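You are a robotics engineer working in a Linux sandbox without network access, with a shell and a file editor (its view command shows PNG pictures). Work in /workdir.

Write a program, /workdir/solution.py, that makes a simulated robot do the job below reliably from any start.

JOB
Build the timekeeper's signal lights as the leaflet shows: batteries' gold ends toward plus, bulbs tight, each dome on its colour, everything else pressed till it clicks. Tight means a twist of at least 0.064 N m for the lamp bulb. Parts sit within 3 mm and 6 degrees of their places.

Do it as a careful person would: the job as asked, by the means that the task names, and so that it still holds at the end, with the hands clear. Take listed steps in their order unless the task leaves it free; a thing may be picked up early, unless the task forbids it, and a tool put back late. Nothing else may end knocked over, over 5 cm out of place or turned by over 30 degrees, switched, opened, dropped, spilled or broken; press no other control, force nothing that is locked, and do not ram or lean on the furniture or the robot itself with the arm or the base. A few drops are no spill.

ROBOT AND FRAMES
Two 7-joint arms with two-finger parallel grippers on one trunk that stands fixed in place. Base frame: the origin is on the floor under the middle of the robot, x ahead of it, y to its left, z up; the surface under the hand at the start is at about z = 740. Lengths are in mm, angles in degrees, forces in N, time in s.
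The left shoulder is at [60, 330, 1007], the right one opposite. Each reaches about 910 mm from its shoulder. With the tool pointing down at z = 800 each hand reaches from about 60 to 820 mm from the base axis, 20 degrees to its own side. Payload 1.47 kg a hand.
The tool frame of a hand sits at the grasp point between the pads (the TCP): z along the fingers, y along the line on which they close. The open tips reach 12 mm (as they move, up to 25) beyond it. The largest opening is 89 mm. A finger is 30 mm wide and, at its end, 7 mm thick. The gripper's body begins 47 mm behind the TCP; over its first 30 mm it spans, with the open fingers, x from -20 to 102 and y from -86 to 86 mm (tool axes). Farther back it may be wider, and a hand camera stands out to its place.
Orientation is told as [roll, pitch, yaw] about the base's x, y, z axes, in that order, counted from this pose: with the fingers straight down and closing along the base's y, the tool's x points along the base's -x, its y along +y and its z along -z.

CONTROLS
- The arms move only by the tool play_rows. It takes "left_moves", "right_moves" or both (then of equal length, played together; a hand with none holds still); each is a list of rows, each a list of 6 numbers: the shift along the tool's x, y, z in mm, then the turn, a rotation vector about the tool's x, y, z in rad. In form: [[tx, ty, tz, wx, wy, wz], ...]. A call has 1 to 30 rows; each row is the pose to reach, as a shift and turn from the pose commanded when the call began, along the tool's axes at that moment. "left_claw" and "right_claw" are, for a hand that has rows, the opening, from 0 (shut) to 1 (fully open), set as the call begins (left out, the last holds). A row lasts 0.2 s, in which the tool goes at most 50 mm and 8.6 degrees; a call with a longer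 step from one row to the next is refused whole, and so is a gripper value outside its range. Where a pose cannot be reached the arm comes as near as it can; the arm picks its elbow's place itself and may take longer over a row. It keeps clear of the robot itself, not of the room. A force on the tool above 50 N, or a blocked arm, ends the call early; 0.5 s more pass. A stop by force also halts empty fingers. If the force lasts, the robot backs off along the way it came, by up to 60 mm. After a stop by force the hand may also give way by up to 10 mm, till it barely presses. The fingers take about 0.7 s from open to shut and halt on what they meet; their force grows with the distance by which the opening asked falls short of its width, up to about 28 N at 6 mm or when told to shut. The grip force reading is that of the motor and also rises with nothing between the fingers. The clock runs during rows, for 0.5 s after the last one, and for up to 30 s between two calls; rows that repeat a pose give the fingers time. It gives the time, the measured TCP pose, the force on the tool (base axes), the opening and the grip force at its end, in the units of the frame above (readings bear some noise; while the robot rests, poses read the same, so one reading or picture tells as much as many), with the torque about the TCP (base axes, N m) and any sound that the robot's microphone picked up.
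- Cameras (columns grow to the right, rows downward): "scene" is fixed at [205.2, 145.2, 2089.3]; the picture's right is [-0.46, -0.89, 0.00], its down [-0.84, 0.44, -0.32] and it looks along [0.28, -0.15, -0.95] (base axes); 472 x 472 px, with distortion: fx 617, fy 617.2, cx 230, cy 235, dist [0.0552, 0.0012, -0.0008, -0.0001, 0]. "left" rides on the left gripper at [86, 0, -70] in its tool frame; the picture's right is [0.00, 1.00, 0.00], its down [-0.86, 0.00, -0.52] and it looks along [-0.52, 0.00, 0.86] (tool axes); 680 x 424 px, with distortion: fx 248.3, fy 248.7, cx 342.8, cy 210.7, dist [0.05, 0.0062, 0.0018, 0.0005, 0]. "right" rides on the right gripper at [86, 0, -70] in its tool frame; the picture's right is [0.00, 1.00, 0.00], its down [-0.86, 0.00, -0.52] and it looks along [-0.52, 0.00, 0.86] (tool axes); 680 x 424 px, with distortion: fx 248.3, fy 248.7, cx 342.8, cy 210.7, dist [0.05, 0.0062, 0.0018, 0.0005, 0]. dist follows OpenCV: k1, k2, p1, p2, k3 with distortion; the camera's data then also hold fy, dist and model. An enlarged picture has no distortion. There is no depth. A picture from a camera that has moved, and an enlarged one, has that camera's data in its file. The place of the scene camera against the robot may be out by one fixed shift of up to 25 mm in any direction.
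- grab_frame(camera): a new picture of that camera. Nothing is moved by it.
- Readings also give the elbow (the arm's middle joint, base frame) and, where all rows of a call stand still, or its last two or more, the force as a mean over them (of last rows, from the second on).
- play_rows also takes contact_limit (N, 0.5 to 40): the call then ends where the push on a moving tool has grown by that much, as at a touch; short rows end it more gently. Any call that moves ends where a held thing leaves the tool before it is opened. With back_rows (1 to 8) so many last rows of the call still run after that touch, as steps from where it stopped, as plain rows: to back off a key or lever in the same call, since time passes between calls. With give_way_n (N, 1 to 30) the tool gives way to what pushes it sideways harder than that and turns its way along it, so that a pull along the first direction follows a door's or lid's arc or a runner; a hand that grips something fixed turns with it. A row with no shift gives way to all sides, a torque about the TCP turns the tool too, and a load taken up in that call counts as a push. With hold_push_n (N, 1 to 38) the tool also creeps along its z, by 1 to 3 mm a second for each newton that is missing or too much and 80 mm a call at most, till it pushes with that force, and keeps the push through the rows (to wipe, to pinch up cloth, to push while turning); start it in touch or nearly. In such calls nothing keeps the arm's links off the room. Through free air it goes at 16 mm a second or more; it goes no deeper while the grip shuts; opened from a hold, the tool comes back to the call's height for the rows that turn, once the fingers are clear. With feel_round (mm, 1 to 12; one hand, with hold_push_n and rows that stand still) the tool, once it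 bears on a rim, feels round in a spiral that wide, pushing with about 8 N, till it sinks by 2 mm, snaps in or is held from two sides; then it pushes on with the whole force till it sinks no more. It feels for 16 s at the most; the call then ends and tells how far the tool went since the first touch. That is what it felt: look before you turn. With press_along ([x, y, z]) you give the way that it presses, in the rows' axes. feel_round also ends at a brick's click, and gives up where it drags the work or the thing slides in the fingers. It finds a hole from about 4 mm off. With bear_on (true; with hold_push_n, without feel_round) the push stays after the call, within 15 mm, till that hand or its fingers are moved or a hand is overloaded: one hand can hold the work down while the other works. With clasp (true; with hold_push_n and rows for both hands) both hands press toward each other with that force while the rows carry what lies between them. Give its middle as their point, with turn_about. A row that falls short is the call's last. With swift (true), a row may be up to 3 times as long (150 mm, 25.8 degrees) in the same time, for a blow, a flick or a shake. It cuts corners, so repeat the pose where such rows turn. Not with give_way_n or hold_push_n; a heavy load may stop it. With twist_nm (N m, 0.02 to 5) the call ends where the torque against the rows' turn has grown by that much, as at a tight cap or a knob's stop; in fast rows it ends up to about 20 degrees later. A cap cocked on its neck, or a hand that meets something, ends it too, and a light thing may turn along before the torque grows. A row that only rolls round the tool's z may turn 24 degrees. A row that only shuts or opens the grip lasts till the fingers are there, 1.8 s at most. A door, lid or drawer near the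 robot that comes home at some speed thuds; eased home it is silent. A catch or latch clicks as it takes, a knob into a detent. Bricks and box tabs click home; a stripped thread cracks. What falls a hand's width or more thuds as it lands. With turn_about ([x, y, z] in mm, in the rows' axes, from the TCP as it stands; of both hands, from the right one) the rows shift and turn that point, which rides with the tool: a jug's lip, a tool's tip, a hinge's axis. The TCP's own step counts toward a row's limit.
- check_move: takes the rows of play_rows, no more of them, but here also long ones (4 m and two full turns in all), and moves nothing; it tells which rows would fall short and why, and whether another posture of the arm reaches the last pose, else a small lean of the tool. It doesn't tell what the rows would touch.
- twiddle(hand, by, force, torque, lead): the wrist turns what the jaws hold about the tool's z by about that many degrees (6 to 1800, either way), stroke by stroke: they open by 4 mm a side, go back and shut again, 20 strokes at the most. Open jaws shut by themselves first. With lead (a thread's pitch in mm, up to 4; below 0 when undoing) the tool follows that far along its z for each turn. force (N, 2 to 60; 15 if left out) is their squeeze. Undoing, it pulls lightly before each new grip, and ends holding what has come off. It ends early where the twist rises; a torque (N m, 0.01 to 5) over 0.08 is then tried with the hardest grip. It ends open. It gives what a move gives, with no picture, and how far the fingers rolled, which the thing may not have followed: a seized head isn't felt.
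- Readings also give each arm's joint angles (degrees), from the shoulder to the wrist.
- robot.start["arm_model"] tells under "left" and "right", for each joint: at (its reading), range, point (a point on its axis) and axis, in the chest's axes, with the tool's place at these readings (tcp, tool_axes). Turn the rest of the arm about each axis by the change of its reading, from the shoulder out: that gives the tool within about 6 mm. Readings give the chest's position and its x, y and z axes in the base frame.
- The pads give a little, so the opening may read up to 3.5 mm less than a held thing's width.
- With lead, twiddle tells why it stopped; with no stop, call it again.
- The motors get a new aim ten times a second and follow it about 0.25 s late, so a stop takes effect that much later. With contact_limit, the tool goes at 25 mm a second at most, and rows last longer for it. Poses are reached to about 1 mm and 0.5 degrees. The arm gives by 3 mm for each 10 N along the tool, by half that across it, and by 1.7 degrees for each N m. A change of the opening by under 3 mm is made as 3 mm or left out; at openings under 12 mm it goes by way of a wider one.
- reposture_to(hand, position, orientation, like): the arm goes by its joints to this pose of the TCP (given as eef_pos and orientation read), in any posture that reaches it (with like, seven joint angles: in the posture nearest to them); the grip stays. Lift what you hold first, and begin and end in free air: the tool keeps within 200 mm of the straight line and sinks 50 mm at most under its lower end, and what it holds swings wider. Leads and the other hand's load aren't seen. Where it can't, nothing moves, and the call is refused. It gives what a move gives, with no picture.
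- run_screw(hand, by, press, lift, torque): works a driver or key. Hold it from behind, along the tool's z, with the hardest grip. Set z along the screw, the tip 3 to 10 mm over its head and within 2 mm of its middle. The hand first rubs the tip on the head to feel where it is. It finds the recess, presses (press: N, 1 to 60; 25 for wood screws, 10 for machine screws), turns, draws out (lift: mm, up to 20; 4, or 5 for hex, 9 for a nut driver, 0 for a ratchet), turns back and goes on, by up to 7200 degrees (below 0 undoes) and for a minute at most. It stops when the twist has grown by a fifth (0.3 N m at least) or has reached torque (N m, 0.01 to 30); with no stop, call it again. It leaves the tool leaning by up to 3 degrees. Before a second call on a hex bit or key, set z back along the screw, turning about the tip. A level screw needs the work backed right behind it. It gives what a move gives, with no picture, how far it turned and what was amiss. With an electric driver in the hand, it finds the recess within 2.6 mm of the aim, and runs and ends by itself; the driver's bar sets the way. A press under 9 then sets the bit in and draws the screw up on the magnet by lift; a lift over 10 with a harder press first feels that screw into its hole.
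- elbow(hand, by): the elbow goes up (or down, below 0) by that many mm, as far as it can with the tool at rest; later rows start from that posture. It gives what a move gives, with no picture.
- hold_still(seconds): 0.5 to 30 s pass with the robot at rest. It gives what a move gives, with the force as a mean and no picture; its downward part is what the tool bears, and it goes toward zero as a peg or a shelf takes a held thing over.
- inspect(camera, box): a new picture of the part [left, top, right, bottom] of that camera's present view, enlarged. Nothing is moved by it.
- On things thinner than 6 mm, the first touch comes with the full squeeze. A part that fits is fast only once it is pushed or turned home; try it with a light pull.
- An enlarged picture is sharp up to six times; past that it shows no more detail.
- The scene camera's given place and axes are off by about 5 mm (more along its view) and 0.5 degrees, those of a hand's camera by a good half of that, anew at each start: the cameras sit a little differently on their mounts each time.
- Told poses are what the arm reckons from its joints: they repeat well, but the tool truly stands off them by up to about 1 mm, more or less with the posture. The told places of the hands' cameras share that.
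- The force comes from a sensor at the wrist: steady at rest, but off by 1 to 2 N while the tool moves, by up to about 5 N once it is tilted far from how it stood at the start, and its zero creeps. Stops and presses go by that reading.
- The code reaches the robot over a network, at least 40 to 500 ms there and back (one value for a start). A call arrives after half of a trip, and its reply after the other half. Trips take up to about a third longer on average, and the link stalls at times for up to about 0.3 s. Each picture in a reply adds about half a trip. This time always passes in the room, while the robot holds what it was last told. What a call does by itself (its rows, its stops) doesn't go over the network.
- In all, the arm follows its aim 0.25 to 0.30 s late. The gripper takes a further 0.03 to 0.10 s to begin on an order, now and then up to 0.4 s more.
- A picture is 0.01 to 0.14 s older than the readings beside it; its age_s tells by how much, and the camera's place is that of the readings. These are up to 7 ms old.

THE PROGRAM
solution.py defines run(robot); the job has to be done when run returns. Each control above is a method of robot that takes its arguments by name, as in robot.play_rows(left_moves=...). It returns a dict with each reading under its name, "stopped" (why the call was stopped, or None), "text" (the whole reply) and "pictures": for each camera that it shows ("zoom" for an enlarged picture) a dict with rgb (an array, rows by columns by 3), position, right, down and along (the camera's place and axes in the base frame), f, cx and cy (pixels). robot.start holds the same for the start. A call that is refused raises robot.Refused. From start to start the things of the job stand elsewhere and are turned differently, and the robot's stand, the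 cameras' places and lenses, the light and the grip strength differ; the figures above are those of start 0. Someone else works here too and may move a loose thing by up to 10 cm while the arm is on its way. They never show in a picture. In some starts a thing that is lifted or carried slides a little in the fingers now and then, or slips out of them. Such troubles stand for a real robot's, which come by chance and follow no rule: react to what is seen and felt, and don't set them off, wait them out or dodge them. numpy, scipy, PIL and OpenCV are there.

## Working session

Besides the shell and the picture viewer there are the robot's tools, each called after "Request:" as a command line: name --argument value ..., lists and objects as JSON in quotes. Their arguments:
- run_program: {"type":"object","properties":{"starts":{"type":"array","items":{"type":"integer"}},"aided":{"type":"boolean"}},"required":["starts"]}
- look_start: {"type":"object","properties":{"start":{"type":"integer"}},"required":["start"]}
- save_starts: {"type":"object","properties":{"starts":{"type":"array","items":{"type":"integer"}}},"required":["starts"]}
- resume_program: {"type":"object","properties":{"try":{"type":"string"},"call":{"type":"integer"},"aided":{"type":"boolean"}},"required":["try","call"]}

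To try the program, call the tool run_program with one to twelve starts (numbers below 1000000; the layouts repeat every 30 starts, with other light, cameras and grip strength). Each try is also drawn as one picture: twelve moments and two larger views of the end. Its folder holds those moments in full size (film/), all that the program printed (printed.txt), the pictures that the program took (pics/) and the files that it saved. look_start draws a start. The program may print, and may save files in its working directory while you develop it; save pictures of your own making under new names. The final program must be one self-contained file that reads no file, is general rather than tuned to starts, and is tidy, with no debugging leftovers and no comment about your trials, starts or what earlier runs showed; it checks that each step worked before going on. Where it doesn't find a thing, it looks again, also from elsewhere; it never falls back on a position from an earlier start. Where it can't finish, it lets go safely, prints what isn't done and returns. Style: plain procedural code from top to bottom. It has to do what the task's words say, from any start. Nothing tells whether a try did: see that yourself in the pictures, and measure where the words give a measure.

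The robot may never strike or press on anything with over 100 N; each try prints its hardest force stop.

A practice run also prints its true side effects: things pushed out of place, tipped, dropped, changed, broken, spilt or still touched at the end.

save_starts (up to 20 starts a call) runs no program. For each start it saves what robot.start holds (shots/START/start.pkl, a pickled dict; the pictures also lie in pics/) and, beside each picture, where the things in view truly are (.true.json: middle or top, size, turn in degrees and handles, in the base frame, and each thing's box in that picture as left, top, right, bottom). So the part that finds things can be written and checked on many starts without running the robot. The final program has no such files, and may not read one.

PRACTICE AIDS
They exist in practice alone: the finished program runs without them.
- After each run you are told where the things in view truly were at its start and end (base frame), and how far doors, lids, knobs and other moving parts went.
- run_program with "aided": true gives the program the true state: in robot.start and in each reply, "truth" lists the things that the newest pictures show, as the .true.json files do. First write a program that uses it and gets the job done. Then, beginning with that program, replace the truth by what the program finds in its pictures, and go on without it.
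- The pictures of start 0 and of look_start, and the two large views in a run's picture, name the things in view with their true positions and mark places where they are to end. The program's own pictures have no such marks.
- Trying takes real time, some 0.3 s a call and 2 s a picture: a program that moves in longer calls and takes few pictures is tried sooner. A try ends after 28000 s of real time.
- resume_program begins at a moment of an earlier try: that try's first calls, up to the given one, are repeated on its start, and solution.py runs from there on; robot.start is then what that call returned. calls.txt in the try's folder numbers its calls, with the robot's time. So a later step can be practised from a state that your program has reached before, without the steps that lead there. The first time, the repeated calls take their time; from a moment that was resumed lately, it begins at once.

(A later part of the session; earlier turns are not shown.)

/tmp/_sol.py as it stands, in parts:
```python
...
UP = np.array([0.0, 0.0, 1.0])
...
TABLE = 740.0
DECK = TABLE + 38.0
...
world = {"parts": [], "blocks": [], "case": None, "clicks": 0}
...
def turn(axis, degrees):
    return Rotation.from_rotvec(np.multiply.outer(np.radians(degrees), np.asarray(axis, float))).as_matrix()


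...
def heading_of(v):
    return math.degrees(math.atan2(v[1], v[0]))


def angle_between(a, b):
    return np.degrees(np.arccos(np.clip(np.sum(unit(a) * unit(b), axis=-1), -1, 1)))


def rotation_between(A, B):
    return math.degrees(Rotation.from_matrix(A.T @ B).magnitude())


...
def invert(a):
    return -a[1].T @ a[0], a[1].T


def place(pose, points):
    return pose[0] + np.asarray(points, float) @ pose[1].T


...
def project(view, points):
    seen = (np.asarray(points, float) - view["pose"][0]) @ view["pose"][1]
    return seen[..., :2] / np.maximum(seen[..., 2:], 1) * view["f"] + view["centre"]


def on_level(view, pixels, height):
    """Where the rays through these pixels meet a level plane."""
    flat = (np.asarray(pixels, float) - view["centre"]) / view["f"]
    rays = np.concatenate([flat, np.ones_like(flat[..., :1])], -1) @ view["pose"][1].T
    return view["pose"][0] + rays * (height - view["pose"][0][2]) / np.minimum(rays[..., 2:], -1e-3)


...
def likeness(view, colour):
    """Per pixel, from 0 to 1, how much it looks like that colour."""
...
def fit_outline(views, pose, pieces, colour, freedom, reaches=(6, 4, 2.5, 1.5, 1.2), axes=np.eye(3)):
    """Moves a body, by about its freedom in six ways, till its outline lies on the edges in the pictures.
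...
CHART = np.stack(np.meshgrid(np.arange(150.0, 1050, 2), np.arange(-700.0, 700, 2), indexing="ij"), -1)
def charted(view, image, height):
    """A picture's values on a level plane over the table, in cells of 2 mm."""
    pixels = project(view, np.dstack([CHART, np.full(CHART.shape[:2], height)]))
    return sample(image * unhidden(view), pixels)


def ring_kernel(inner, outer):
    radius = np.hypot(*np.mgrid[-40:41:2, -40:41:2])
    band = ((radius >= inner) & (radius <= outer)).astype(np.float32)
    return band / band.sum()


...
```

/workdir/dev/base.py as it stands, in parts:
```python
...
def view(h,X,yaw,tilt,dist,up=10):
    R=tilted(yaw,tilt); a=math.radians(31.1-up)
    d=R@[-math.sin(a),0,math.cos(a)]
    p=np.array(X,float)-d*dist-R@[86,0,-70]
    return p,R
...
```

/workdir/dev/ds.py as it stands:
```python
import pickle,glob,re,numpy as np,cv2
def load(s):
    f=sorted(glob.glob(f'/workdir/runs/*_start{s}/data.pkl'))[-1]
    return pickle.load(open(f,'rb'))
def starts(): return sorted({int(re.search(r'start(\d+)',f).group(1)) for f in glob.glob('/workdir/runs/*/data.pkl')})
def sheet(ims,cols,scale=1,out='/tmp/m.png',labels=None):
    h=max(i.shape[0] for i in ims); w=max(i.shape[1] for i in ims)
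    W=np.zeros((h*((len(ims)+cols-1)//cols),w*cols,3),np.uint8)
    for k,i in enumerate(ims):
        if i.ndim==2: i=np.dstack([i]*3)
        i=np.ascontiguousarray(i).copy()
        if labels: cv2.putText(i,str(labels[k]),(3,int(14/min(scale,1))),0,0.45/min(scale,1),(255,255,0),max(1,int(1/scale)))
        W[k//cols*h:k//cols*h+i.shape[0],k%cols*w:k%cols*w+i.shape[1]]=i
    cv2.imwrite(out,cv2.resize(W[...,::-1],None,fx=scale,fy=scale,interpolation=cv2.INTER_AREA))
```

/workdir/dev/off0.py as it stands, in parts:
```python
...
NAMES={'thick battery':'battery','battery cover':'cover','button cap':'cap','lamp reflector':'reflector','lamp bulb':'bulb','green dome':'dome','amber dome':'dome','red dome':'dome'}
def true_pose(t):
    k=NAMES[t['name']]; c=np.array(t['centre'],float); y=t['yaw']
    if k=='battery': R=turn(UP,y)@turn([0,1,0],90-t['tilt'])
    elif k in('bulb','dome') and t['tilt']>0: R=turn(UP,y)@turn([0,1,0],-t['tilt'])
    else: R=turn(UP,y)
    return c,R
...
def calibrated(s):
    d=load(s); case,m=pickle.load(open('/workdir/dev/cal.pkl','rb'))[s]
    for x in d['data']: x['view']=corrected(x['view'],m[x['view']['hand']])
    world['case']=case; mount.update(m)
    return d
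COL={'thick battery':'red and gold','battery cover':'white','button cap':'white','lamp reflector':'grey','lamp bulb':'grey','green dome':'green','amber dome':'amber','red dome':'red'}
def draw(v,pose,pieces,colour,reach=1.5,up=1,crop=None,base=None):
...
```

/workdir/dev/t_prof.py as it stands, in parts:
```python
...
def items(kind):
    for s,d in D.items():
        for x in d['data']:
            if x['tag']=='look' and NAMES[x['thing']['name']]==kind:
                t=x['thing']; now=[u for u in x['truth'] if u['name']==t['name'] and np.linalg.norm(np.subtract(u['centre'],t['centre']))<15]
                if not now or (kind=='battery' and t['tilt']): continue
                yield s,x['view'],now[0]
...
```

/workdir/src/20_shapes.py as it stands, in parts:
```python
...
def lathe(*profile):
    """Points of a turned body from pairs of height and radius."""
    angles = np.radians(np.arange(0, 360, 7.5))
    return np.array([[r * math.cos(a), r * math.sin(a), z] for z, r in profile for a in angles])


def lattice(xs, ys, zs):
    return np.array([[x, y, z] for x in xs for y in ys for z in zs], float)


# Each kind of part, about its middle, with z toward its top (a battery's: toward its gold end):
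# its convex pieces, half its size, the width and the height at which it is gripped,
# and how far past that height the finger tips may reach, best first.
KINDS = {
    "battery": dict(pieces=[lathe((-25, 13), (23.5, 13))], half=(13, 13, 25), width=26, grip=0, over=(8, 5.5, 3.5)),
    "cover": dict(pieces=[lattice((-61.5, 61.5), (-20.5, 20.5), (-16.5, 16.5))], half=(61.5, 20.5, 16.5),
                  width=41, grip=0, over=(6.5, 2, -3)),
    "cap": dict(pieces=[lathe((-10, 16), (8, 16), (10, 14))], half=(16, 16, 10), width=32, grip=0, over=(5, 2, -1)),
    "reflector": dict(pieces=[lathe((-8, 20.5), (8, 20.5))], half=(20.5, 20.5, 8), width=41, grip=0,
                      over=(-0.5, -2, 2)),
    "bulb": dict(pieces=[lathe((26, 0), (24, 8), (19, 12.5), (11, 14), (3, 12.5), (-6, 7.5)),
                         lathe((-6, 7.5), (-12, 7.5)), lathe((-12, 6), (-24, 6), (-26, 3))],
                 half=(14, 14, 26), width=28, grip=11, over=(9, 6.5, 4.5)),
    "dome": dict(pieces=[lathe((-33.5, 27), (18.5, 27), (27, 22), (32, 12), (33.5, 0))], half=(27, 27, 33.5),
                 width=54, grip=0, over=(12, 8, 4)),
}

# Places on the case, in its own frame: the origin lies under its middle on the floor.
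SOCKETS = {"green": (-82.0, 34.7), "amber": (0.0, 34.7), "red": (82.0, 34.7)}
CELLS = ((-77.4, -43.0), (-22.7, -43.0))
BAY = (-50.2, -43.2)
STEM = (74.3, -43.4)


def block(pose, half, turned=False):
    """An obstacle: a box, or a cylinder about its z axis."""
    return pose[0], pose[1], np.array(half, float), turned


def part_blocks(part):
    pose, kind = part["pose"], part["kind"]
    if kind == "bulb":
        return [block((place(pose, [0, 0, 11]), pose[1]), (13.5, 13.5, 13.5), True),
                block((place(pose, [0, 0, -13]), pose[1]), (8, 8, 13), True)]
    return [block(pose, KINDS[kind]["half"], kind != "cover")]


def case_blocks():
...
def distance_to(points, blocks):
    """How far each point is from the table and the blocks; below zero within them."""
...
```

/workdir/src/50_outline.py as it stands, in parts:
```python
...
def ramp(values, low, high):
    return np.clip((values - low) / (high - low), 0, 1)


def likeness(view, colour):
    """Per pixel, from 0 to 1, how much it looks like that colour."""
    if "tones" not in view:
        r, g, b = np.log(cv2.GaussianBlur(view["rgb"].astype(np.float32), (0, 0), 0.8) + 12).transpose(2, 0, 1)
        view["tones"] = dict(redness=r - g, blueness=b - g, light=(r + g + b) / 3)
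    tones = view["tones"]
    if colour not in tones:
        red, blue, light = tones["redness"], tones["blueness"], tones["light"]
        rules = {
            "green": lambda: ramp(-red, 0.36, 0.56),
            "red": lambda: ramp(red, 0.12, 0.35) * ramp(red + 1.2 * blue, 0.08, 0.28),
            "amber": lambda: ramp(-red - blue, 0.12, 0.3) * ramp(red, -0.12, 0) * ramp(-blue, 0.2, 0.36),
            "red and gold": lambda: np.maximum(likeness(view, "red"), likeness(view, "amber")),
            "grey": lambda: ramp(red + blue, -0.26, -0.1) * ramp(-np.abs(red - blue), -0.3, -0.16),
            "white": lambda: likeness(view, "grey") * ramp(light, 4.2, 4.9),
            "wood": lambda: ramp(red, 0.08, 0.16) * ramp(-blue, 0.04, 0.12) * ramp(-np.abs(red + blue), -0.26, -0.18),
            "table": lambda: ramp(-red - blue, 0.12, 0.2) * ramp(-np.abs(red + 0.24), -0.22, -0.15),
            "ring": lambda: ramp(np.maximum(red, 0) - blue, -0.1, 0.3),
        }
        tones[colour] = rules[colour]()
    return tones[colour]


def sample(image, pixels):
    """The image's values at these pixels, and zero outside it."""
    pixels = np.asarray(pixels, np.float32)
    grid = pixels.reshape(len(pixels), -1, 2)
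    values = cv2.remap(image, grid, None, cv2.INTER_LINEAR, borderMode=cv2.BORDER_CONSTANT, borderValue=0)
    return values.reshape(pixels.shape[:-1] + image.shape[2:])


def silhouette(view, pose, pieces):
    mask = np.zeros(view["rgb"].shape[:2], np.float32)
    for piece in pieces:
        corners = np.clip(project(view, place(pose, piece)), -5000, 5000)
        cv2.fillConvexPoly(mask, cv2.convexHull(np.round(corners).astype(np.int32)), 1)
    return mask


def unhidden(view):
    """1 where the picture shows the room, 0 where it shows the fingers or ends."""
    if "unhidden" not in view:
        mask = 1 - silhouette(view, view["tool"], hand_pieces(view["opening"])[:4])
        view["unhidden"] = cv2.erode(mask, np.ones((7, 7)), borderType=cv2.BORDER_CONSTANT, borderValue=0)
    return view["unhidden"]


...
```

```bash
cd /workdir; python3 - <<'EOF'
s=open('src/20_shapes.py').read()
a=s.index('KINDS = {'); b=s.index('# Places on the case')
s=s[:a]+'''KINDS = {
    "battery": dict(pieces=[lathe((-25, 12), (-24.2, 12.8), (22.6, 12.8), (23.4, 12))], half=(12.8, 12.8, 25),
                    width=25.6, grip=0, over=(8, 5.5, 3.5)),
    "cover": dict(pieces=[lattice((-61.1, 61.1), (-20.3, 20.3), (-16.4, 16.4))], half=(61.3, 20.4, 16.4),
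                  width=40.8, grip=0, over=(6.5, 2, -3)),
    "cap": dict(pieces=[lathe((-9.7, 15.9), (6.2, 15.9), (9.7, 13))], half=(15.9, 15.9, 9.7),
                width=31.8, grip=0, over=(5, 2, -1)),
    "reflector": dict(pieces=[lathe((8, 20.5))], half=(20.5, 20.5, 8), width=41, grip=0, over=(-0.5, -2, 2)),
    "bulb": dict(pieces=[lathe((25.8, 0), (25, 5.6), (22, 10.6), (18, 13.3), (13, 14.1), (8, 14.1), (2, 12.6), (-5, 8.2)),
                         lathe((-5, 8.2), (-11.2, 7.5)), lathe((-11.2, 5.6), (-23.2, 5.4), (-24.2, 3))],
                 half=(14.1, 14.1, 26), width=28.2, grip=11, over=(9, 6.5, 4.5)),
    "dome": dict(pieces=[lathe((-33.5, 26.8), (17.8, 26.7), (25, 23.7), (30, 17.4), (32.3, 11.3), (33.5, 0))],
                 half=(26.9, 26.9, 33.5), width=53.8, grip=0, over=(12, 8, 4)),
}

'''+s[b:]
open('src/20_shapes.py','w').write(s)
s=open('src/60_case.py').read().replace('31.5))','31.7))'); open('src/60_case.py','w').write(s)
EOF
cd dev; cat > t1.py <<'EOF'
exec(open('/workdir/dev/off0.py').read())
ims=[]
for s in starts():
    d=calibrated(s)
    for x in d['data']:
        if x['tag']=='look' and x['thing']['name']=='lamp bulb':
            tp=true_pose(x['thing']); v=x['view']; pc=KINDS['bulb']['pieces']
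            p,sc,vis=fit_outline([v],tp,pc,'grey',(20,20,.1,.01,.01,20))
            if rotation_between(p[1],tp[1])>2.5 or sc<.8:
                print(s,x['thing']['centre'],rotation_between(p[1],tp[1]),sc)
                g=np.dstack([(likeness(v,'grey')*255).astype(np.uint8)]*3)
                ims+=[draw(v,tp,pc,'grey',6,1,260),draw(v,tp,pc,'grey',6,1,260,g),draw(v,p,pc,'grey',1.5,1,260)]
sheet(ims[:24],6,1.2,'/tmp/a.png')
EOF
python3 t1.py
```

```text
1 [423.0, -329.0, 752.0] 26.603385490562214 0.5162002300804163
8 [760.0, -137.0, 752.0] 30.65171841160094 0.63187786739159
9 [488.0, -157.0, 752.0] 34.58747985057155 0.765728819158092
34 [413.0, -69.0, 752.0] 27.77629598929188 0.5557561320717677
44 [619.0, -432.0, 752.0] 39.63062999244828 0.9523330433027105
```

View /tmp/a.png

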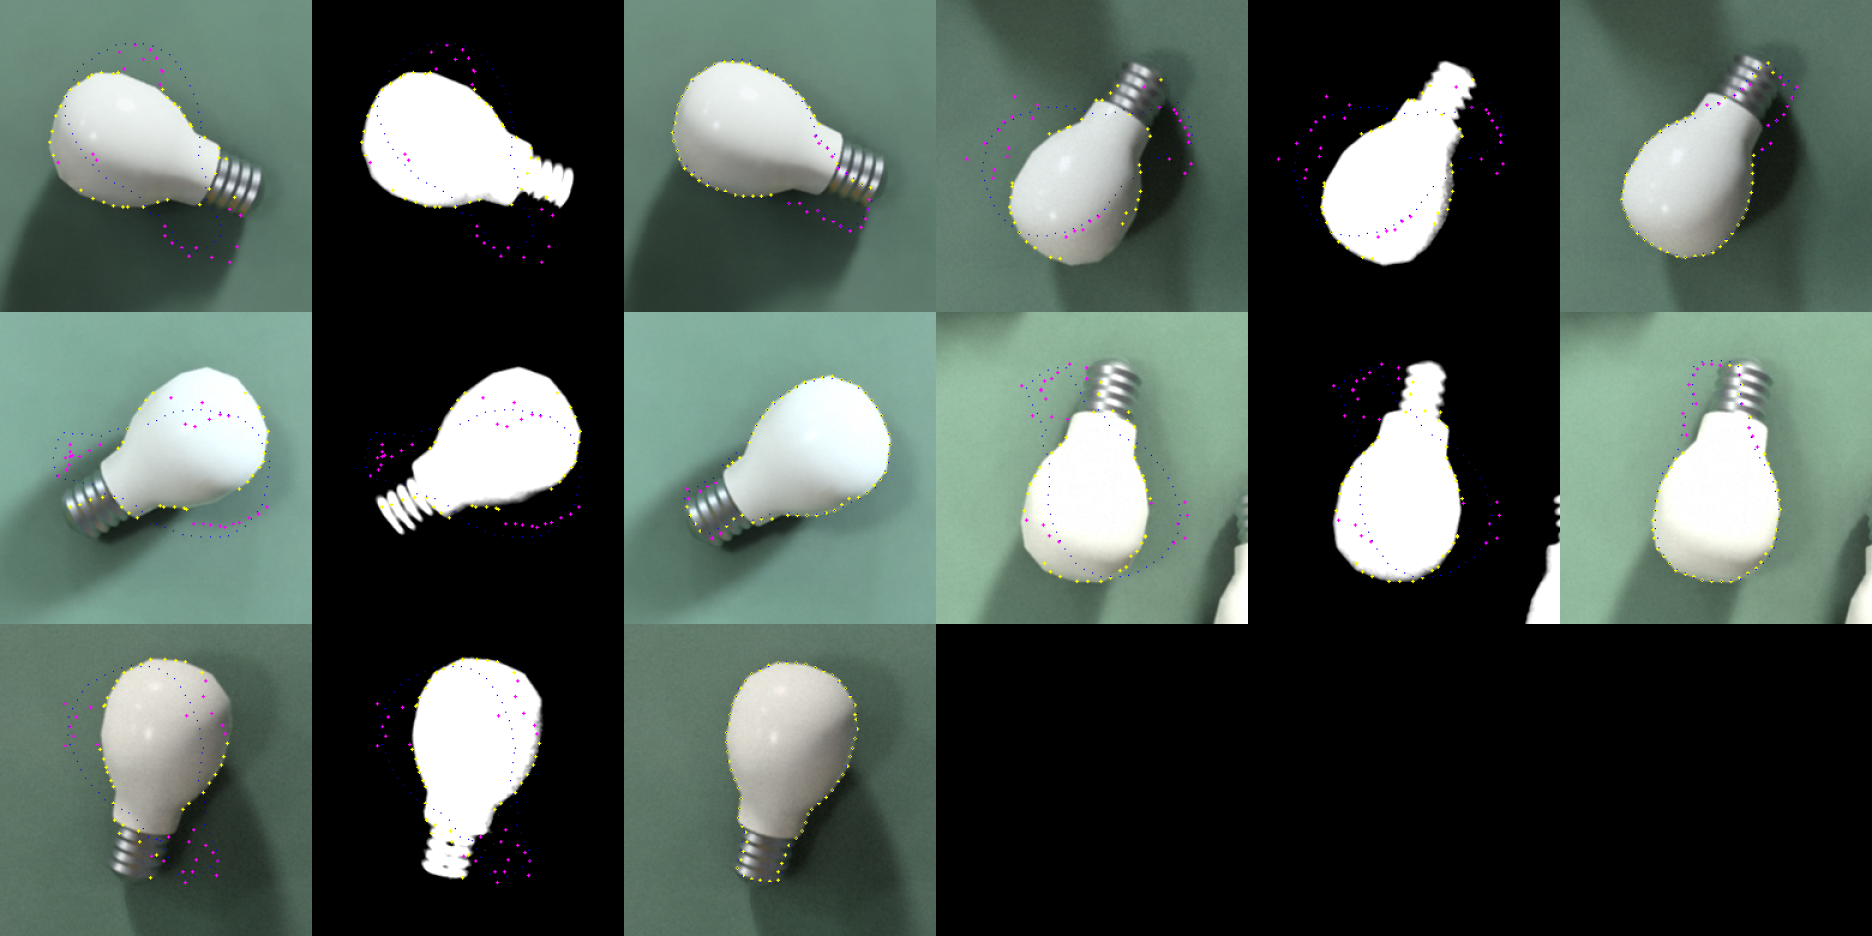

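```bash
cd /workdir; python3 - <<'EOF'
s=open('src/20_shapes.py').read()
a=s.index('# Each kind of part'); b=s.index('# Places on the case')
s=s[:a]+'''# Each kind of part, about its middle, with z toward its top (a battery's: toward its gold end):
# the convex pieces of its outline, half its size, the height at which it is gripped, how far past that height
# the finger tips may reach (best first), and the ways it can rest, as a tilt and the height of its middle.
KINDS = {
    "battery": dict(pieces=[lathe((-25, 12), (-24.2, 12.8), (22.6, 12.8), (23.4, 12))],
                    half=(12.8, 12.8, 25), grip=0, over=(8, 5.5, 3.5), rests=[(90, 12.8), (0, 25)]),
    "cover": dict(pieces=[lattice((-61.1, 61.1), (-20.3, 20.3), (-16.4, 16.4))],
                  half=(61.3, 20.4, 16.4), grip=0, over=(6.5, 2, -3), rests=[(0, 16.4)]),
    "cap": dict(pieces=[lathe((-9.7, 15.9), (6.2, 15.9), (9.7, 13))],
                half=(15.9, 15.9, 9.7), grip=0, over=(5, 2, -1), rests=[(0, 9.7)]),
    "reflector": dict(pieces=[lathe((8, 20.5))],
                      half=(20.5, 20.5, 8), grip=0, over=(-0.5, -2, 2), rests=[(0, 8)]),
    "bulb": dict(pieces=[lathe((25.8, 0), (25, 5.6), (22, 10.6), (18, 13.3), (13, 14.1), (8, 14.1), (2, 12.6), (-5, 8.2)),
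                         lathe((-5, 8.2), (-11.2, 7.5)), lathe((-11.2, 5.6), (-23.2, 5.4), (-24.2, 3))],
                 half=(14.1, 14.1, 26), grip=11, over=(9, 6.5, 4.5), rests=[(76, 11.6)]),
    "dome": dict(pieces=[lathe((-33.5, 26.8), (17.8, 26.7), (25, 23.7), (30, 17.4), (32.3, 11.3), (33.5, 0))],
                 half=(26.9, 26.9, 33.5), grip=0, over=(12, 8, 4), rests=[(90, 26.8), (0, 33.5)]),
}

'''+s[b:]
s=s.rstrip('\n')+'\n'
s=s.replace('''STEM = (74.3, -43.4)
''','''STEM = (74.3, -43.4)

# The leaflet's steps: each part's kind and colour, and where its middle sits in the end.
STEPS = ([("battery", "red and gold", (x, y, DECK + 15)) for x, y in CELLS]
         + [("cover", "white", (*BAY, DECK + 17)), ("cap", "white", (*STEM, DECK + 14))]
         + [("reflector", "metal", (x, y, DECK + 8)) for x, y in SOCKETS.values()]
         + [("bulb", "grey", (x, y, DECK + 31)) for x, y in SOCKETS.values()]
         + [("dome", colour, (x, y, DECK + 33.5)) for colour, (x, y) in SOCKETS.items()])
''')
open('src/20_shapes.py','w').write(s)
s=open('src/50_outline.py').read()
s=s.replace('''            "wood": lambda''','''            "metal": lambda: ramp(red + blue, -0.34, -0.06),
            "blue": lambda: ramp(blue - red, 0.2, 0.3) * ramp(blue, 0.04, 0.12),
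            "wood": lambda''')
open('src/50_outline.py','w').write(s)
EOF
cat > src/70_find.py <<'EOF'


# ---------------------------------------------------------------- finding the parts

ON_TABLE = (20, 20, 0.3, 0.3, 0.3, 20)
PROPPED = (20, 20, 4, 6, 6, 20)


def resting(spot, heading, rest, level=TABLE):
    """The pose of a part that rests with its top leaning toward a heading."""
    return np.r_[spot[:2], level + rest[1]], turn(UP, heading) @ turn([0, 1, 0], rest[0])


def is_over_case(spot, margin=0.0):
    return bool((np.abs(place(invert(world["case"]), spot)[:2]) < np.array([130, 78]) + margin).all())


def gold_end_ahead(view, pose):
    """A battery's pose, turned end for end if need be."""
    ends = [sample(likeness(view, "amber") - likeness(view, "red"),
                   project(view, place(pose, lathe((end * 17, 9), (end * 20, 9))))).mean() for end in (1, -1)]
    return pose if ends[0] >= ends[1] or abs(pose[1][2, 2]) > 0.9 else (pose[0], pose[1] @ turn([1, 0, 0], 180))


def blobs_of(view, colour):
    """Masks of the patches of that colour, with their holes filled."""
    mask = cv2.morphologyEx((likeness(view, colour) * unhidden(view) > 0.5).astype(np.uint8),
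                            cv2.MORPH_CLOSE, np.ones((3, 3)))
    for contour in cv2.findContours(mask, cv2.RETR_EXTERNAL, cv2.CHAIN_APPROX_SIMPLE)[0]:
        if cv2.contourArea(contour) > 150:
            yield cv2.drawContours(np.zeros(mask.shape, np.float32), [contour], -1, 1, -1)


def overlap(view, pose, kind, blob):
    shape = silhouette(view, pose, KINDS[kind]["pieces"]) * unhidden(view)
    common = float(np.vdot(shape, blob))
    return common / (shape.sum() + blob.sum() - common), shape


def middle_of(mask):
    moments = cv2.moments(mask)
    return np.array([moments["m10"], moments["m01"]]) / max(moments["m00"], 1)


def explain_blob(view, blob, kind, colour, level):
    """The resting part that best accounts for a patch: its score and its pose."""
    guesses, middle = [], middle_of(blob)
    for rest in KINDS[kind]["rests"]:
        spot = on_level(view, middle, level + rest[1])
        if not 0.4 < silhouette(view, resting(spot, 0, rest, level), KINDS[kind]["pieces"]).sum() / blob.sum() < 2.2:
            continue
        for heading in range(0, 360 if rest[0] else 180 if kind == "cover" else 1, 15):
            pose = resting(spot, heading, rest, level)
            shape = silhouette(view, pose, KINDS[kind]["pieces"]) * unhidden(view)
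            pose = pose[0] + spot - on_level(view, middle_of(shape), spot[2]), pose[1]
            guesses.append((overlap(view, pose, kind, blob)[0], len(guesses), pose))
    best = 0.0, None
    for share, _, pose in sorted(guesses, reverse=True)[:3]:
        if share > 0.5:
            pose, on_edge, seen = fit_outline([view], pose, KINDS[kind]["pieces"], colour, ON_TABLE)
            score = on_edge * overlap(view, pose, kind, blob)[0] * min(seen / 0.75, 1)
            if score > best[0]:
                best = score, gold_end_ahead(view, pose) if kind == "battery" else pose
    return best


def find_reflectors(view, level):
    """Reflectors mirror the table, so they are found by their round rims. Gives scores and poses."""
    likeness(view, "metal")
    tones, height = view["tones"], level + 16
    field, usable = 0, cv2.erode(charted(view, 1.0, height), np.ones((3, 3))) > 0.99
    for tone, enough in ((tones["light"], 0.05), (tones["redness"] + tones["blueness"], 0.03)):
        slope = np.gradient(charted(view, cv2.GaussianBlur(tone, (0, 0), view["f"] / 500), height))
        slope = slope[0] + 1j * slope[1]
        field = field + slope ** 2 / (np.abs(slope) ** 2 + enough ** 2) * usable / 2
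    across, along = np.mgrid[-40:41:2, -40:41:2]
    kernel = ring_kernel(19, 22) * np.exp(2j * np.arctan2(along, across))
    score = cv2.filter2D(field.real, -1, kernel.real) + cv2.filter2D(field.imag, -1, kernel.imag)
    found = []
    for cell in np.argwhere((score == cv2.dilate(score, np.ones((15, 15)))) & (score > 0.14)):
        pose, on_edge, seen = fit_outline([view], resting(CHART[tuple(cell)], 0, (0, 8), level),
                                          KINDS["reflector"]["pieces"], "metal", ON_TABLE, (2.5, 1.5, 1.2))
        inside = project(view, place(pose, lathe((8, 5), (8, 10), (8, 15))))
        painted = sum(sample(likeness(view, colour), inside).mean() for colour in ("red and gold", "green", "wood"))
        found.append((on_edge * min(seen, 1) * ramp(-painted, -0.6, -0.2) * ramp(score[tuple(cell)], 0, 0.3), pose))
    return found


def sight(view, sorts, level=TABLE):
    """The parts of these kinds and colours that a picture shows resting at that level, each with a score."""
    found = []
    for kind, colour in sorts:
        fits = (find_reflectors(view, level) if kind == "reflector" else
                [explain_blob(view, blob, kind, colour, level) for blob in blobs_of(view, colour)])
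        for score, pose in fits:
            if score < 0.3 or is_over_case(pose[0]) != (level == DECK):
                continue
            shape = silhouette(view, pose, KINDS[kind]["pieces"])
            band = (cv2.dilate(shape, np.ones((15, 15))) - cv2.dilate(shape, np.ones((5, 5)))) * unhidden(view)
            ground = np.vdot(band, likeness(view, "table") + likeness(view, "wood") * (kind == "battery")) / band.sum()
            if level == DECK or ground > 0.25:
                found.append(dict(kind=kind, colour=colour, pose=pose, score=score))
    return sorted(found, key=lambda part: -part["score"])


def agreed(sightings):
    """Merges sightings from several pictures, the best supported first, one for each place."""
    for part in sightings:
        part["support"] = sum(other["score"] ** 2 for other in sightings
                              if (other["kind"], other["colour"]) == (part["kind"], part["colour"])
                              and np.linalg.norm(other["pose"][0] - part["pose"][0]) < 9)
    merged = []
    for part in sorted(sightings, key=lambda part: -part["support"] - part["score"]):
        if all(np.linalg.norm((other["pose"][0] - part["pose"][0])[:2]) > 24 for other in merged):
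            merged.append(part)
    return merged


def patches(mask, close, clear):
    """Outlines in mm of the patches of a chart, with gaps and specks of these sizes taken out."""
    mask = cv2.morphologyEx(mask.astype(np.uint8), cv2.MORPH_CLOSE, np.ones((close // 2 | 1,) * 2))
    mask = cv2.morphologyEx(mask, cv2.MORPH_OPEN, np.ones((clear // 2 | 1,) * 2))
    return [CHART[contour[:, 0, 1], contour[:, 0, 0]].astype(np.float32)
            for contour in cv2.findContours(mask, cv2.RETR_EXTERNAL, cv2.CHAIN_APPROX_NONE)[0]]


def find_obstacles(views):
    """Charts the bare table and notes what else stands on it: wooden holders, the leaflet's stand, cloth."""
    def share(colour, height):
        return (sum(charted(view, likeness(view, colour), height) for view in views)
                / np.maximum(sum(charted(view, 1.0, height) for view in views), 0.5))

    def standing(patch, height):
        middle, size, angle = cv2.minAreaRect(patch)
        return block((np.r_[middle, TABLE + height / 2], turn(UP, angle)), (size[0] / 2 + 2, size[1] / 2 + 2, height / 2))

    world["bare"] = np.max([charted(view, likeness(view, "table"), TABLE) for view in views], 0) > 0.6
    world["blocks"] = []
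    for patch in patches(share("wood", TABLE + 12) > 0.4, 16, 20):
        length = max(cv2.minAreaRect(patch)[1])
        if length < 220:
            world["blocks"].append(standing(patch, 20 if length > 145 else 10))
    for patch in patches(share("blue", TABLE + 20) > 0.4, 16, 50):
        if not is_over_case(np.r_[patch.mean(0), 0], 30) and abs(patch[:, 1].mean()) > 450:
            world["blocks"].append(standing(patch, 70))
    paper = (share("white", TABLE) > 0.4) & ~world["bare"]
    for part in world["parts"]:
        paper &= distance_to(np.dstack([CHART, np.full(paper.shape, TABLE + 15)]), part_blocks(part)) > 12
    sheets = [patch for patch in patches(paper, 30, 50) if cv2.contourArea(patch) > 9000]
    if sheets:
        hull = cv2.convexHull(min(sheets, key=lambda patch: abs(patch[:, 1].mean())))
        corners = cv2.approxPolyDP(hull, 7, True)[:, 0]
        ends = np.stack([corners, np.roll(corners, -1, 0)], 1)
        start, end = ends[np.argmax(ends[:, 0, 1] - ends[:, 1, 1])]
        axes = turn(UP, heading_of(end - start) + 90) @ turn([0, 1, 0], 35)
        middle = np.r_[(start + end) / 2, TABLE] + axes @ [90, 0, 162]
        world["blocks"].append(block((middle, axes), (94, np.linalg.norm(end - start) / 2 + 12, 166)))
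EOF
cd dev; cat > t_find.py <<'EOF'
exec(open('/workdir/dev/off0.py').read())
SORTS=list(dict.fromkeys(s[:2] for s in STEPS))
ims=[]
for s in [int(a) for a in sys.argv[1:]] or starts():
    d=calibrated(s); t0=time.time()
    sv=[x['view'] for x in d['data'] if x['tag']=='survey']
    S=sum([sight(v,SORTS) for v in sv],[]); M=agreed(S); t1=time.time()
    T=[t for t in d['T'] if t['name'] in NAMES]; o=[]; worst=0; low=9
    used=set()
    for m in M:
        near=[(np.linalg.norm((m['pose'][0]-t['centre'])[:2]),i) for i,t in enumerate(T) if NAMES[t['name']]==m['kind'] and (m['kind']!='dome' or m['colour'] in t['name'])]
        e,i=min(near)
        if e>12: o.append('FALSE %s %s %.2f/%.2f'%(m['kind'],m['pose'][0][:2].round(),m['score'],m['support']))
        else:
            used.add(i); worst=max(worst,e); a=angle_between(m['pose'][1][:,2],true_pose(T[i])[1][:,2])
            if a>12 or m['support']<.5: o.append('weak %s ang%d %.2f/%.2f'%(m['kind'],a,m['score'],m['support']))
    o+=['MISS %s %s'%(T[i]['name'],T[i]['centre']) for i in range(len(T)) if i not in used]
    world['parts']=M; find_obstacles(sv)
    print(s,len(M),'worst %.1f'%worst,'t %.1f %.1f'%(t1-t0,time.time()-t1),o)
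    im=np.dstack([world['bare']*90]*3).astype(np.uint8)
    P=np.dstack([CHART,np.full(CHART.shape[:2],TABLE+5)])
    im[distance_to(P,world['blocks'])<=0]+=np.array([120,0,0],np.uint8); im[distance_to(P,case_blocks())<=0]+=np.array([0,0,160],np.uint8)
    for m in M: im[distance_to(P+[0,0,5],part_blocks(m))<=0]=(0,200,0)
    for t in d['T']:
        if t['name'] in('leaflet','bulb holder','battery rest'):
            sz=np.array(t['size'])/2
            if t['name']!='leaflet': sz=np.array([sz.max(),sz[:2].min(),0]); yaw=t['yaw']+90
            else: yaw=t['yaw']
            c=place((np.array(t['centre'],float),turn(UP,yaw)),np.array([[-1,-1,0],[1,-1,0],[1,1,0],[-1,1,0]])*sz)
            cv2.polylines(im,[np.round((c[:,[1,0]]-[-700,150])/2).astype(np.int32)],True,(255,255,0))
    ims.append(im[::-1,::-1])
sheet(ims,4,0.68,'/tmp/a.png')
EOF
python3 t_find.py
```

```text
1 14 worst 2.1 t 2.0 0.9 ['weak bulb ang38 0.76/0.57', 'weak dome ang0 0.69/0.47', 'FALSE reflector [743.   4.] 0.39/0.15']
2 13 worst 3.4 t 4.5 1.2 ['FALSE reflector [445. 474.] 0.33/0.20', 'MISS battery cover [494.0, 471.0, 756.0]']
3 16 worst 3.7 t 3.7 1.2 ['FALSE reflector [719. 396.] 0.35/0.23', 'FALSE reflector [631. 416.] 0.33/0.11', 'FALSE reflector [861. 232.] 0.30/0.09']
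8 14 worst 7.0 t 3.4 1.0 ['weak bulb ang38 0.76/0.97', 'FALSE reflector [608. 454.] 0.37/0.14']
9 14 worst 2.7 t 4.5 1.2 ['weak bulb ang37 0.77/1.03', 'weak cover ang0 0.53/0.44', 'FALSE reflector [623. 368.] 0.41/0.27']
11 14 worst 2.5 t 2.4 0.8 ['weak bulb ang0 0.68/0.47', 'weak battery ang156 0.62/0.38', 'FALSE reflector [721. 335.] 0.32/0.10']
16 14 worst 2.5 t 4.2 1.1 ['FALSE reflector [753. 312.] 0.32/0.10']
18 17 worst 2.0 t 3.4 1.3 ['FALSE reflector [815.  62.] 0.38/0.14', 'FALSE reflector [535. 275.] 0.32/0.10', 'FALSE reflector [529. 364.] 0.31/0.10', 'FALSE reflector [815.   6.] 0.30/0.09']
21 14 worst 4.2 t 3.4 0.9 ['weak cover ang0 0.54/0.29', 'FALSE reflector [746. 306.] 0.31/0.10']
22 15 worst 4.6 t 3.1 1.2 ['weak battery ang14 0.78/1.18', 'FALSE reflector [682. 293.] 0.38/0.15', 'FALSE reflector [495. 558.] 0.31/0.09']
28 17 worst 11.8 t 3.1 1.5 ['weak cover ang0 0.41/0.26', 'FALSE reflector [556. 426.] 0.33/0.21', 'FALSE reflector [477. 453.] 0.32/0.20', 'FALSE reflector [ 229. -536.] 0.32/0.10', 'FALSE reflector [670.   6.] 0.32/0.10']
29 15 worst 4.2 t 3.4 1.1 ['FALSE reflector [531. 186.] 0.37/0.13', 'FALSE reflector [617. 169.] 0.30/0.09']
34 15 worst 2.8 t 5.1 1.8 ['weak bulb ang39 0.66/1.52', 'FALSE reflector [462. 404.] 0.41/0.27', 'FALSE reflector [388. 456.] 0.31/0.09']
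44 14 worst 3.2 t 3.7 1.1 ['weak bulb ang38 0.72/0.91', 'FALSE reflector [675.  53.] 0.31/0.10']
```

View /tmp/a.png

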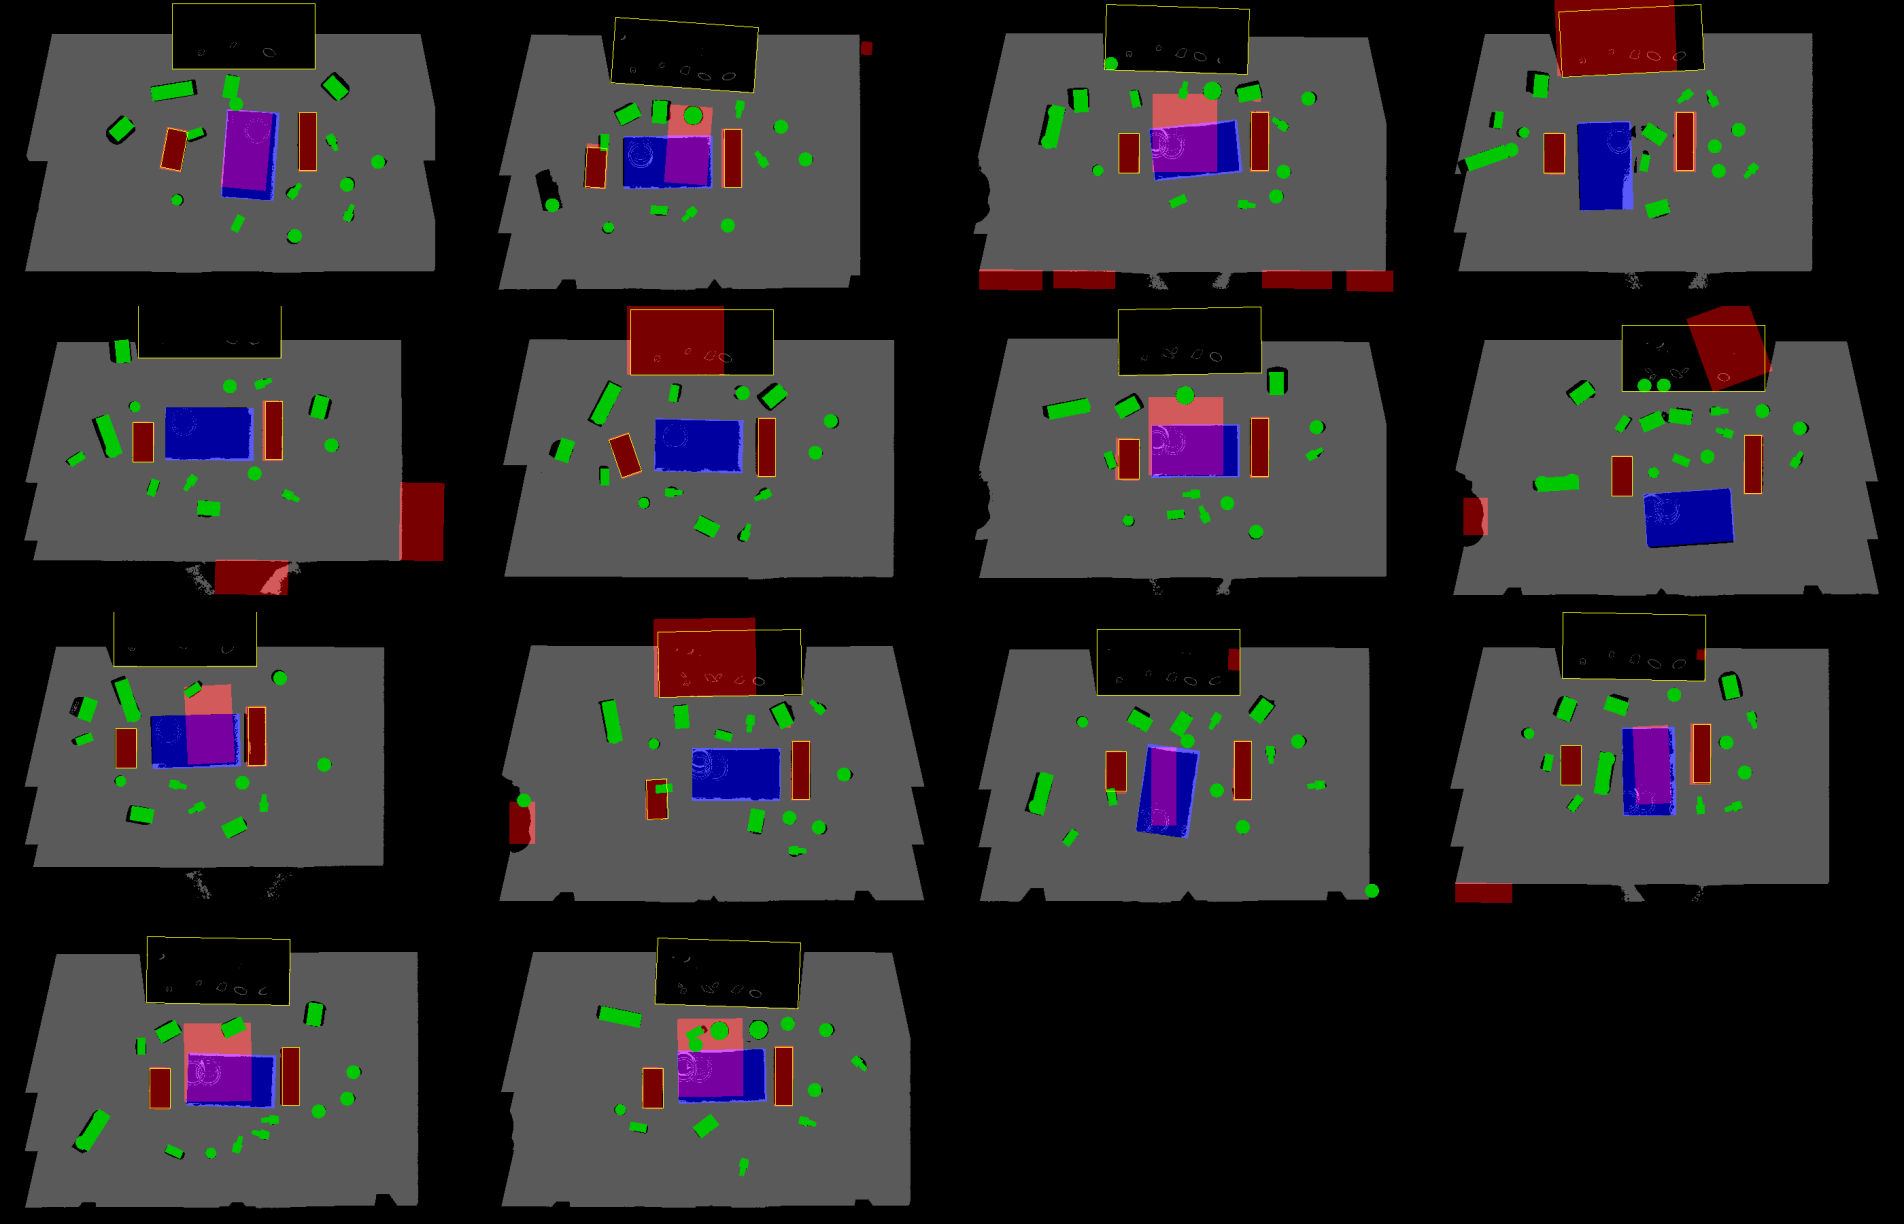

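```bash
cd /workdir/dev; cat > t1.py <<'EOF'
exec(open('/workdir/dev/off0.py').read())
ims=[]
for s in (2,9,21,28):
    d=calibrated(s); t=[t for t in d['T'] if t['name']=='battery cover'][0]; n=0
    for x in d['data']:
        v=x['view']; tp=true_pose(t); c=project(v,tp[0])
        if x['tag']=='survey' and 30<c[0]<650 and 40<c[1]<380 and n<2:
            n+=1; pc=KINDS['cover']['pieces']
            p,sc,vis=fit_outline([v],tp,pc,'white',ON_TABLE); print(s,sc,vis,p[0]-tp[0])
            g=np.dstack([(likeness(v,'grey')*255).astype(np.uint8)]*3);w=np.dstack([(likeness(v,'white')*255).astype(np.uint8)]*3)
            ims+=[draw(v,p,pc,'white',1.5,2,190),draw(v,p,pc,'grey',1.5,2,190,g),draw(v,p,pc,'white',1.5,2,190,w)]
sheet(ims[:24],6,.8,'/tmp/a.png')
EOF
python3 t1.py
```

```text
2 0.6440512531320779 1.0 [-1.74  2.46 -0.01]
2 0.6523846047595808 1.0 [-1.61  1.92  0.01]
9 0.8615261720275911 1.0 [ 0.92 -0.08 -0.04]
9 0.6562125543447419 1.0 [ 1.65  0.15 -0.  ]
21 0.9733005395487112 1.0 [-0.04  2.   -0.02]
28 0.6910652834691711 1.0 [-1.57  0.91 -0.  ]
28 0.7036612377961357 1.0 [-1.51  0.74 -0.05]
```

View /tmp/a.png

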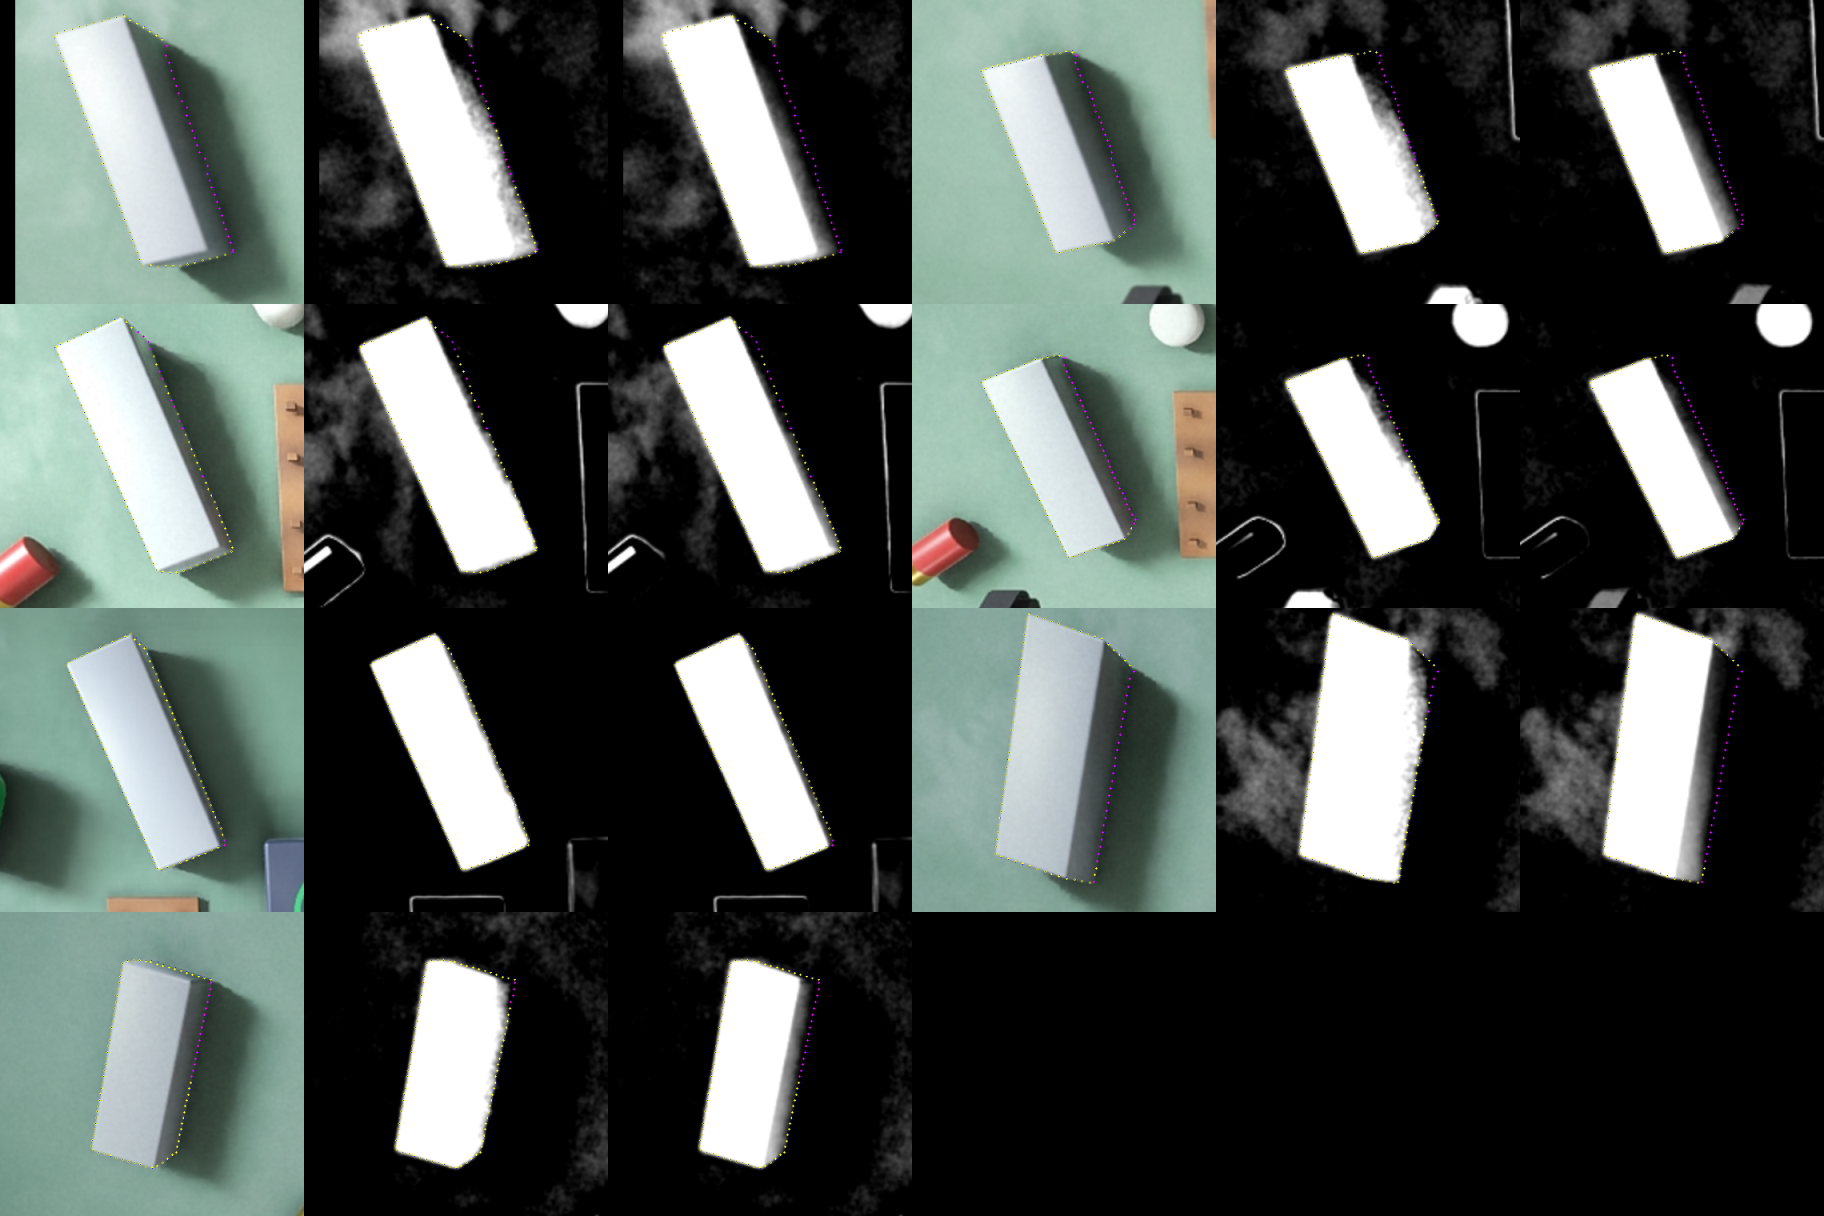

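```bash
cd /workdir; python3 - <<'EOF'
s=open('src/70_find.py').read()
a=s.index('def blobs_of'); b=s.index('def overlap')
s=s[:a]+'''def blobs_of(view, colour):
    """Masks of the patches of that colour, with their glints and holes filled."""
    pale = colour in ("white", "grey")
    mask = (likeness(view, colour) * unhidden(view) > (0.8 if pale else 0.5)).astype(np.uint8)
    glint = int((3 if pale else 6) * view["f"] / (view["pose"][0][2] - TABLE)) | 1
    mask = cv2.morphologyEx(mask, cv2.MORPH_OPEN, np.ones((3, 3)))
    mask = cv2.morphologyEx(mask, cv2.MORPH_CLOSE, cv2.getStructuringElement(cv2.MORPH_ELLIPSE, (glint, glint)))
    for contour in cv2.findContours(mask, cv2.RETR_EXTERNAL, cv2.CHAIN_APPROX_SIMPLE)[0]:
        if cv2.contourArea(contour) > 150:
            yield cv2.drawContours(np.zeros(mask.shape, np.float32), [contour], -1, 1, -1)


'''+s[b:]
s=s.replace('''            if score < 0.3 or is_over''','''            if score < (0.48 if kind == "reflector" else 0.3) or is_over''')
a=s.index('    paper = (share'); b=s.index('    if sheets:')
s=s[:a]+'''    hidden = (share("grey", TABLE) > 0.01) & ~world["bare"] & (np.abs(CHART[..., 1]) < 540) & (CHART[..., 0] > 600)
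    known = case_blocks() + [piece for part in world["parts"] for piece in part_blocks(part)] + world["blocks"]
    hidden &= distance_to(np.dstack([CHART, np.full(hidden.shape, TABLE + 10)]), known) > 10
    sheets = [patch for patch in patches(hidden, 10, 30) if np.ptp(patch[:, 1]) > 200]
'''+s[b:]
s=s.replace("min(sheets, key=lambda patch: abs(patch[:, 1].mean()))","max(sheets, key=cv2.contourArea)")
s=s.replace('''(share("grey", TABLE) > 0.01) & ~world["bare"]''','''(seen > 0.9) & ~world["bare"]''')
s=s.replace('''    world["blocks"] = []
''','''    seen = np.max([charted(view, 1.0, TABLE) for view in views], 0)
    world["blocks"] = []
''')
open('src/70_find.py','w').write(s)
EOF
cd dev; python3 t_find.py
```

```text
1 13 worst 1.6 t 1.7 0.9 ['weak bulb ang38 0.73/0.54', 'weak dome ang0 0.68/0.47']
2 12 worst 3.4 t 4.1 0.8 ['MISS battery cover [494.0, 471.0, 756.0]']
3 13 worst 3.7 t 3.7 1.3 []
8 13 worst 6.7 t 3.7 1.3 ['weak bulb ang38 0.68/0.81']
9 13 worst 3.1 t 3.3 0.9 ['weak bulb ang37 0.72/0.86', 'weak cover ang0 0.39/0.15']
11 13 worst 5.2 t 2.1 0.9 ['weak bulb ang0 0.70/0.50', 'weak bulb ang0 0.64/0.41', 'weak battery ang157 0.60/0.36']
16 13 worst 2.5 t 3.6 1.2 []
18 13 worst 2.0 t 3.6 0.9 []
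21 13 worst 4.2 t 3.6 0.9 ['weak cover ang0 0.53/0.28']
22 13 worst 4.6 t 3.3 0.9 ['weak battery ang14 0.77/1.17']
28 13 worst 10.3 t 3.6 0.9 ['weak cover ang0 0.35/0.12']
29 13 worst 2.2 t 3.8 1.0 []
34 13 worst 8.6 t 3.3 0.8 ['weak bulb ang39 0.65/1.34']
44 13 worst 3.2 t 3.1 0.8 ['weak bulb ang38 0.70/0.88']
```

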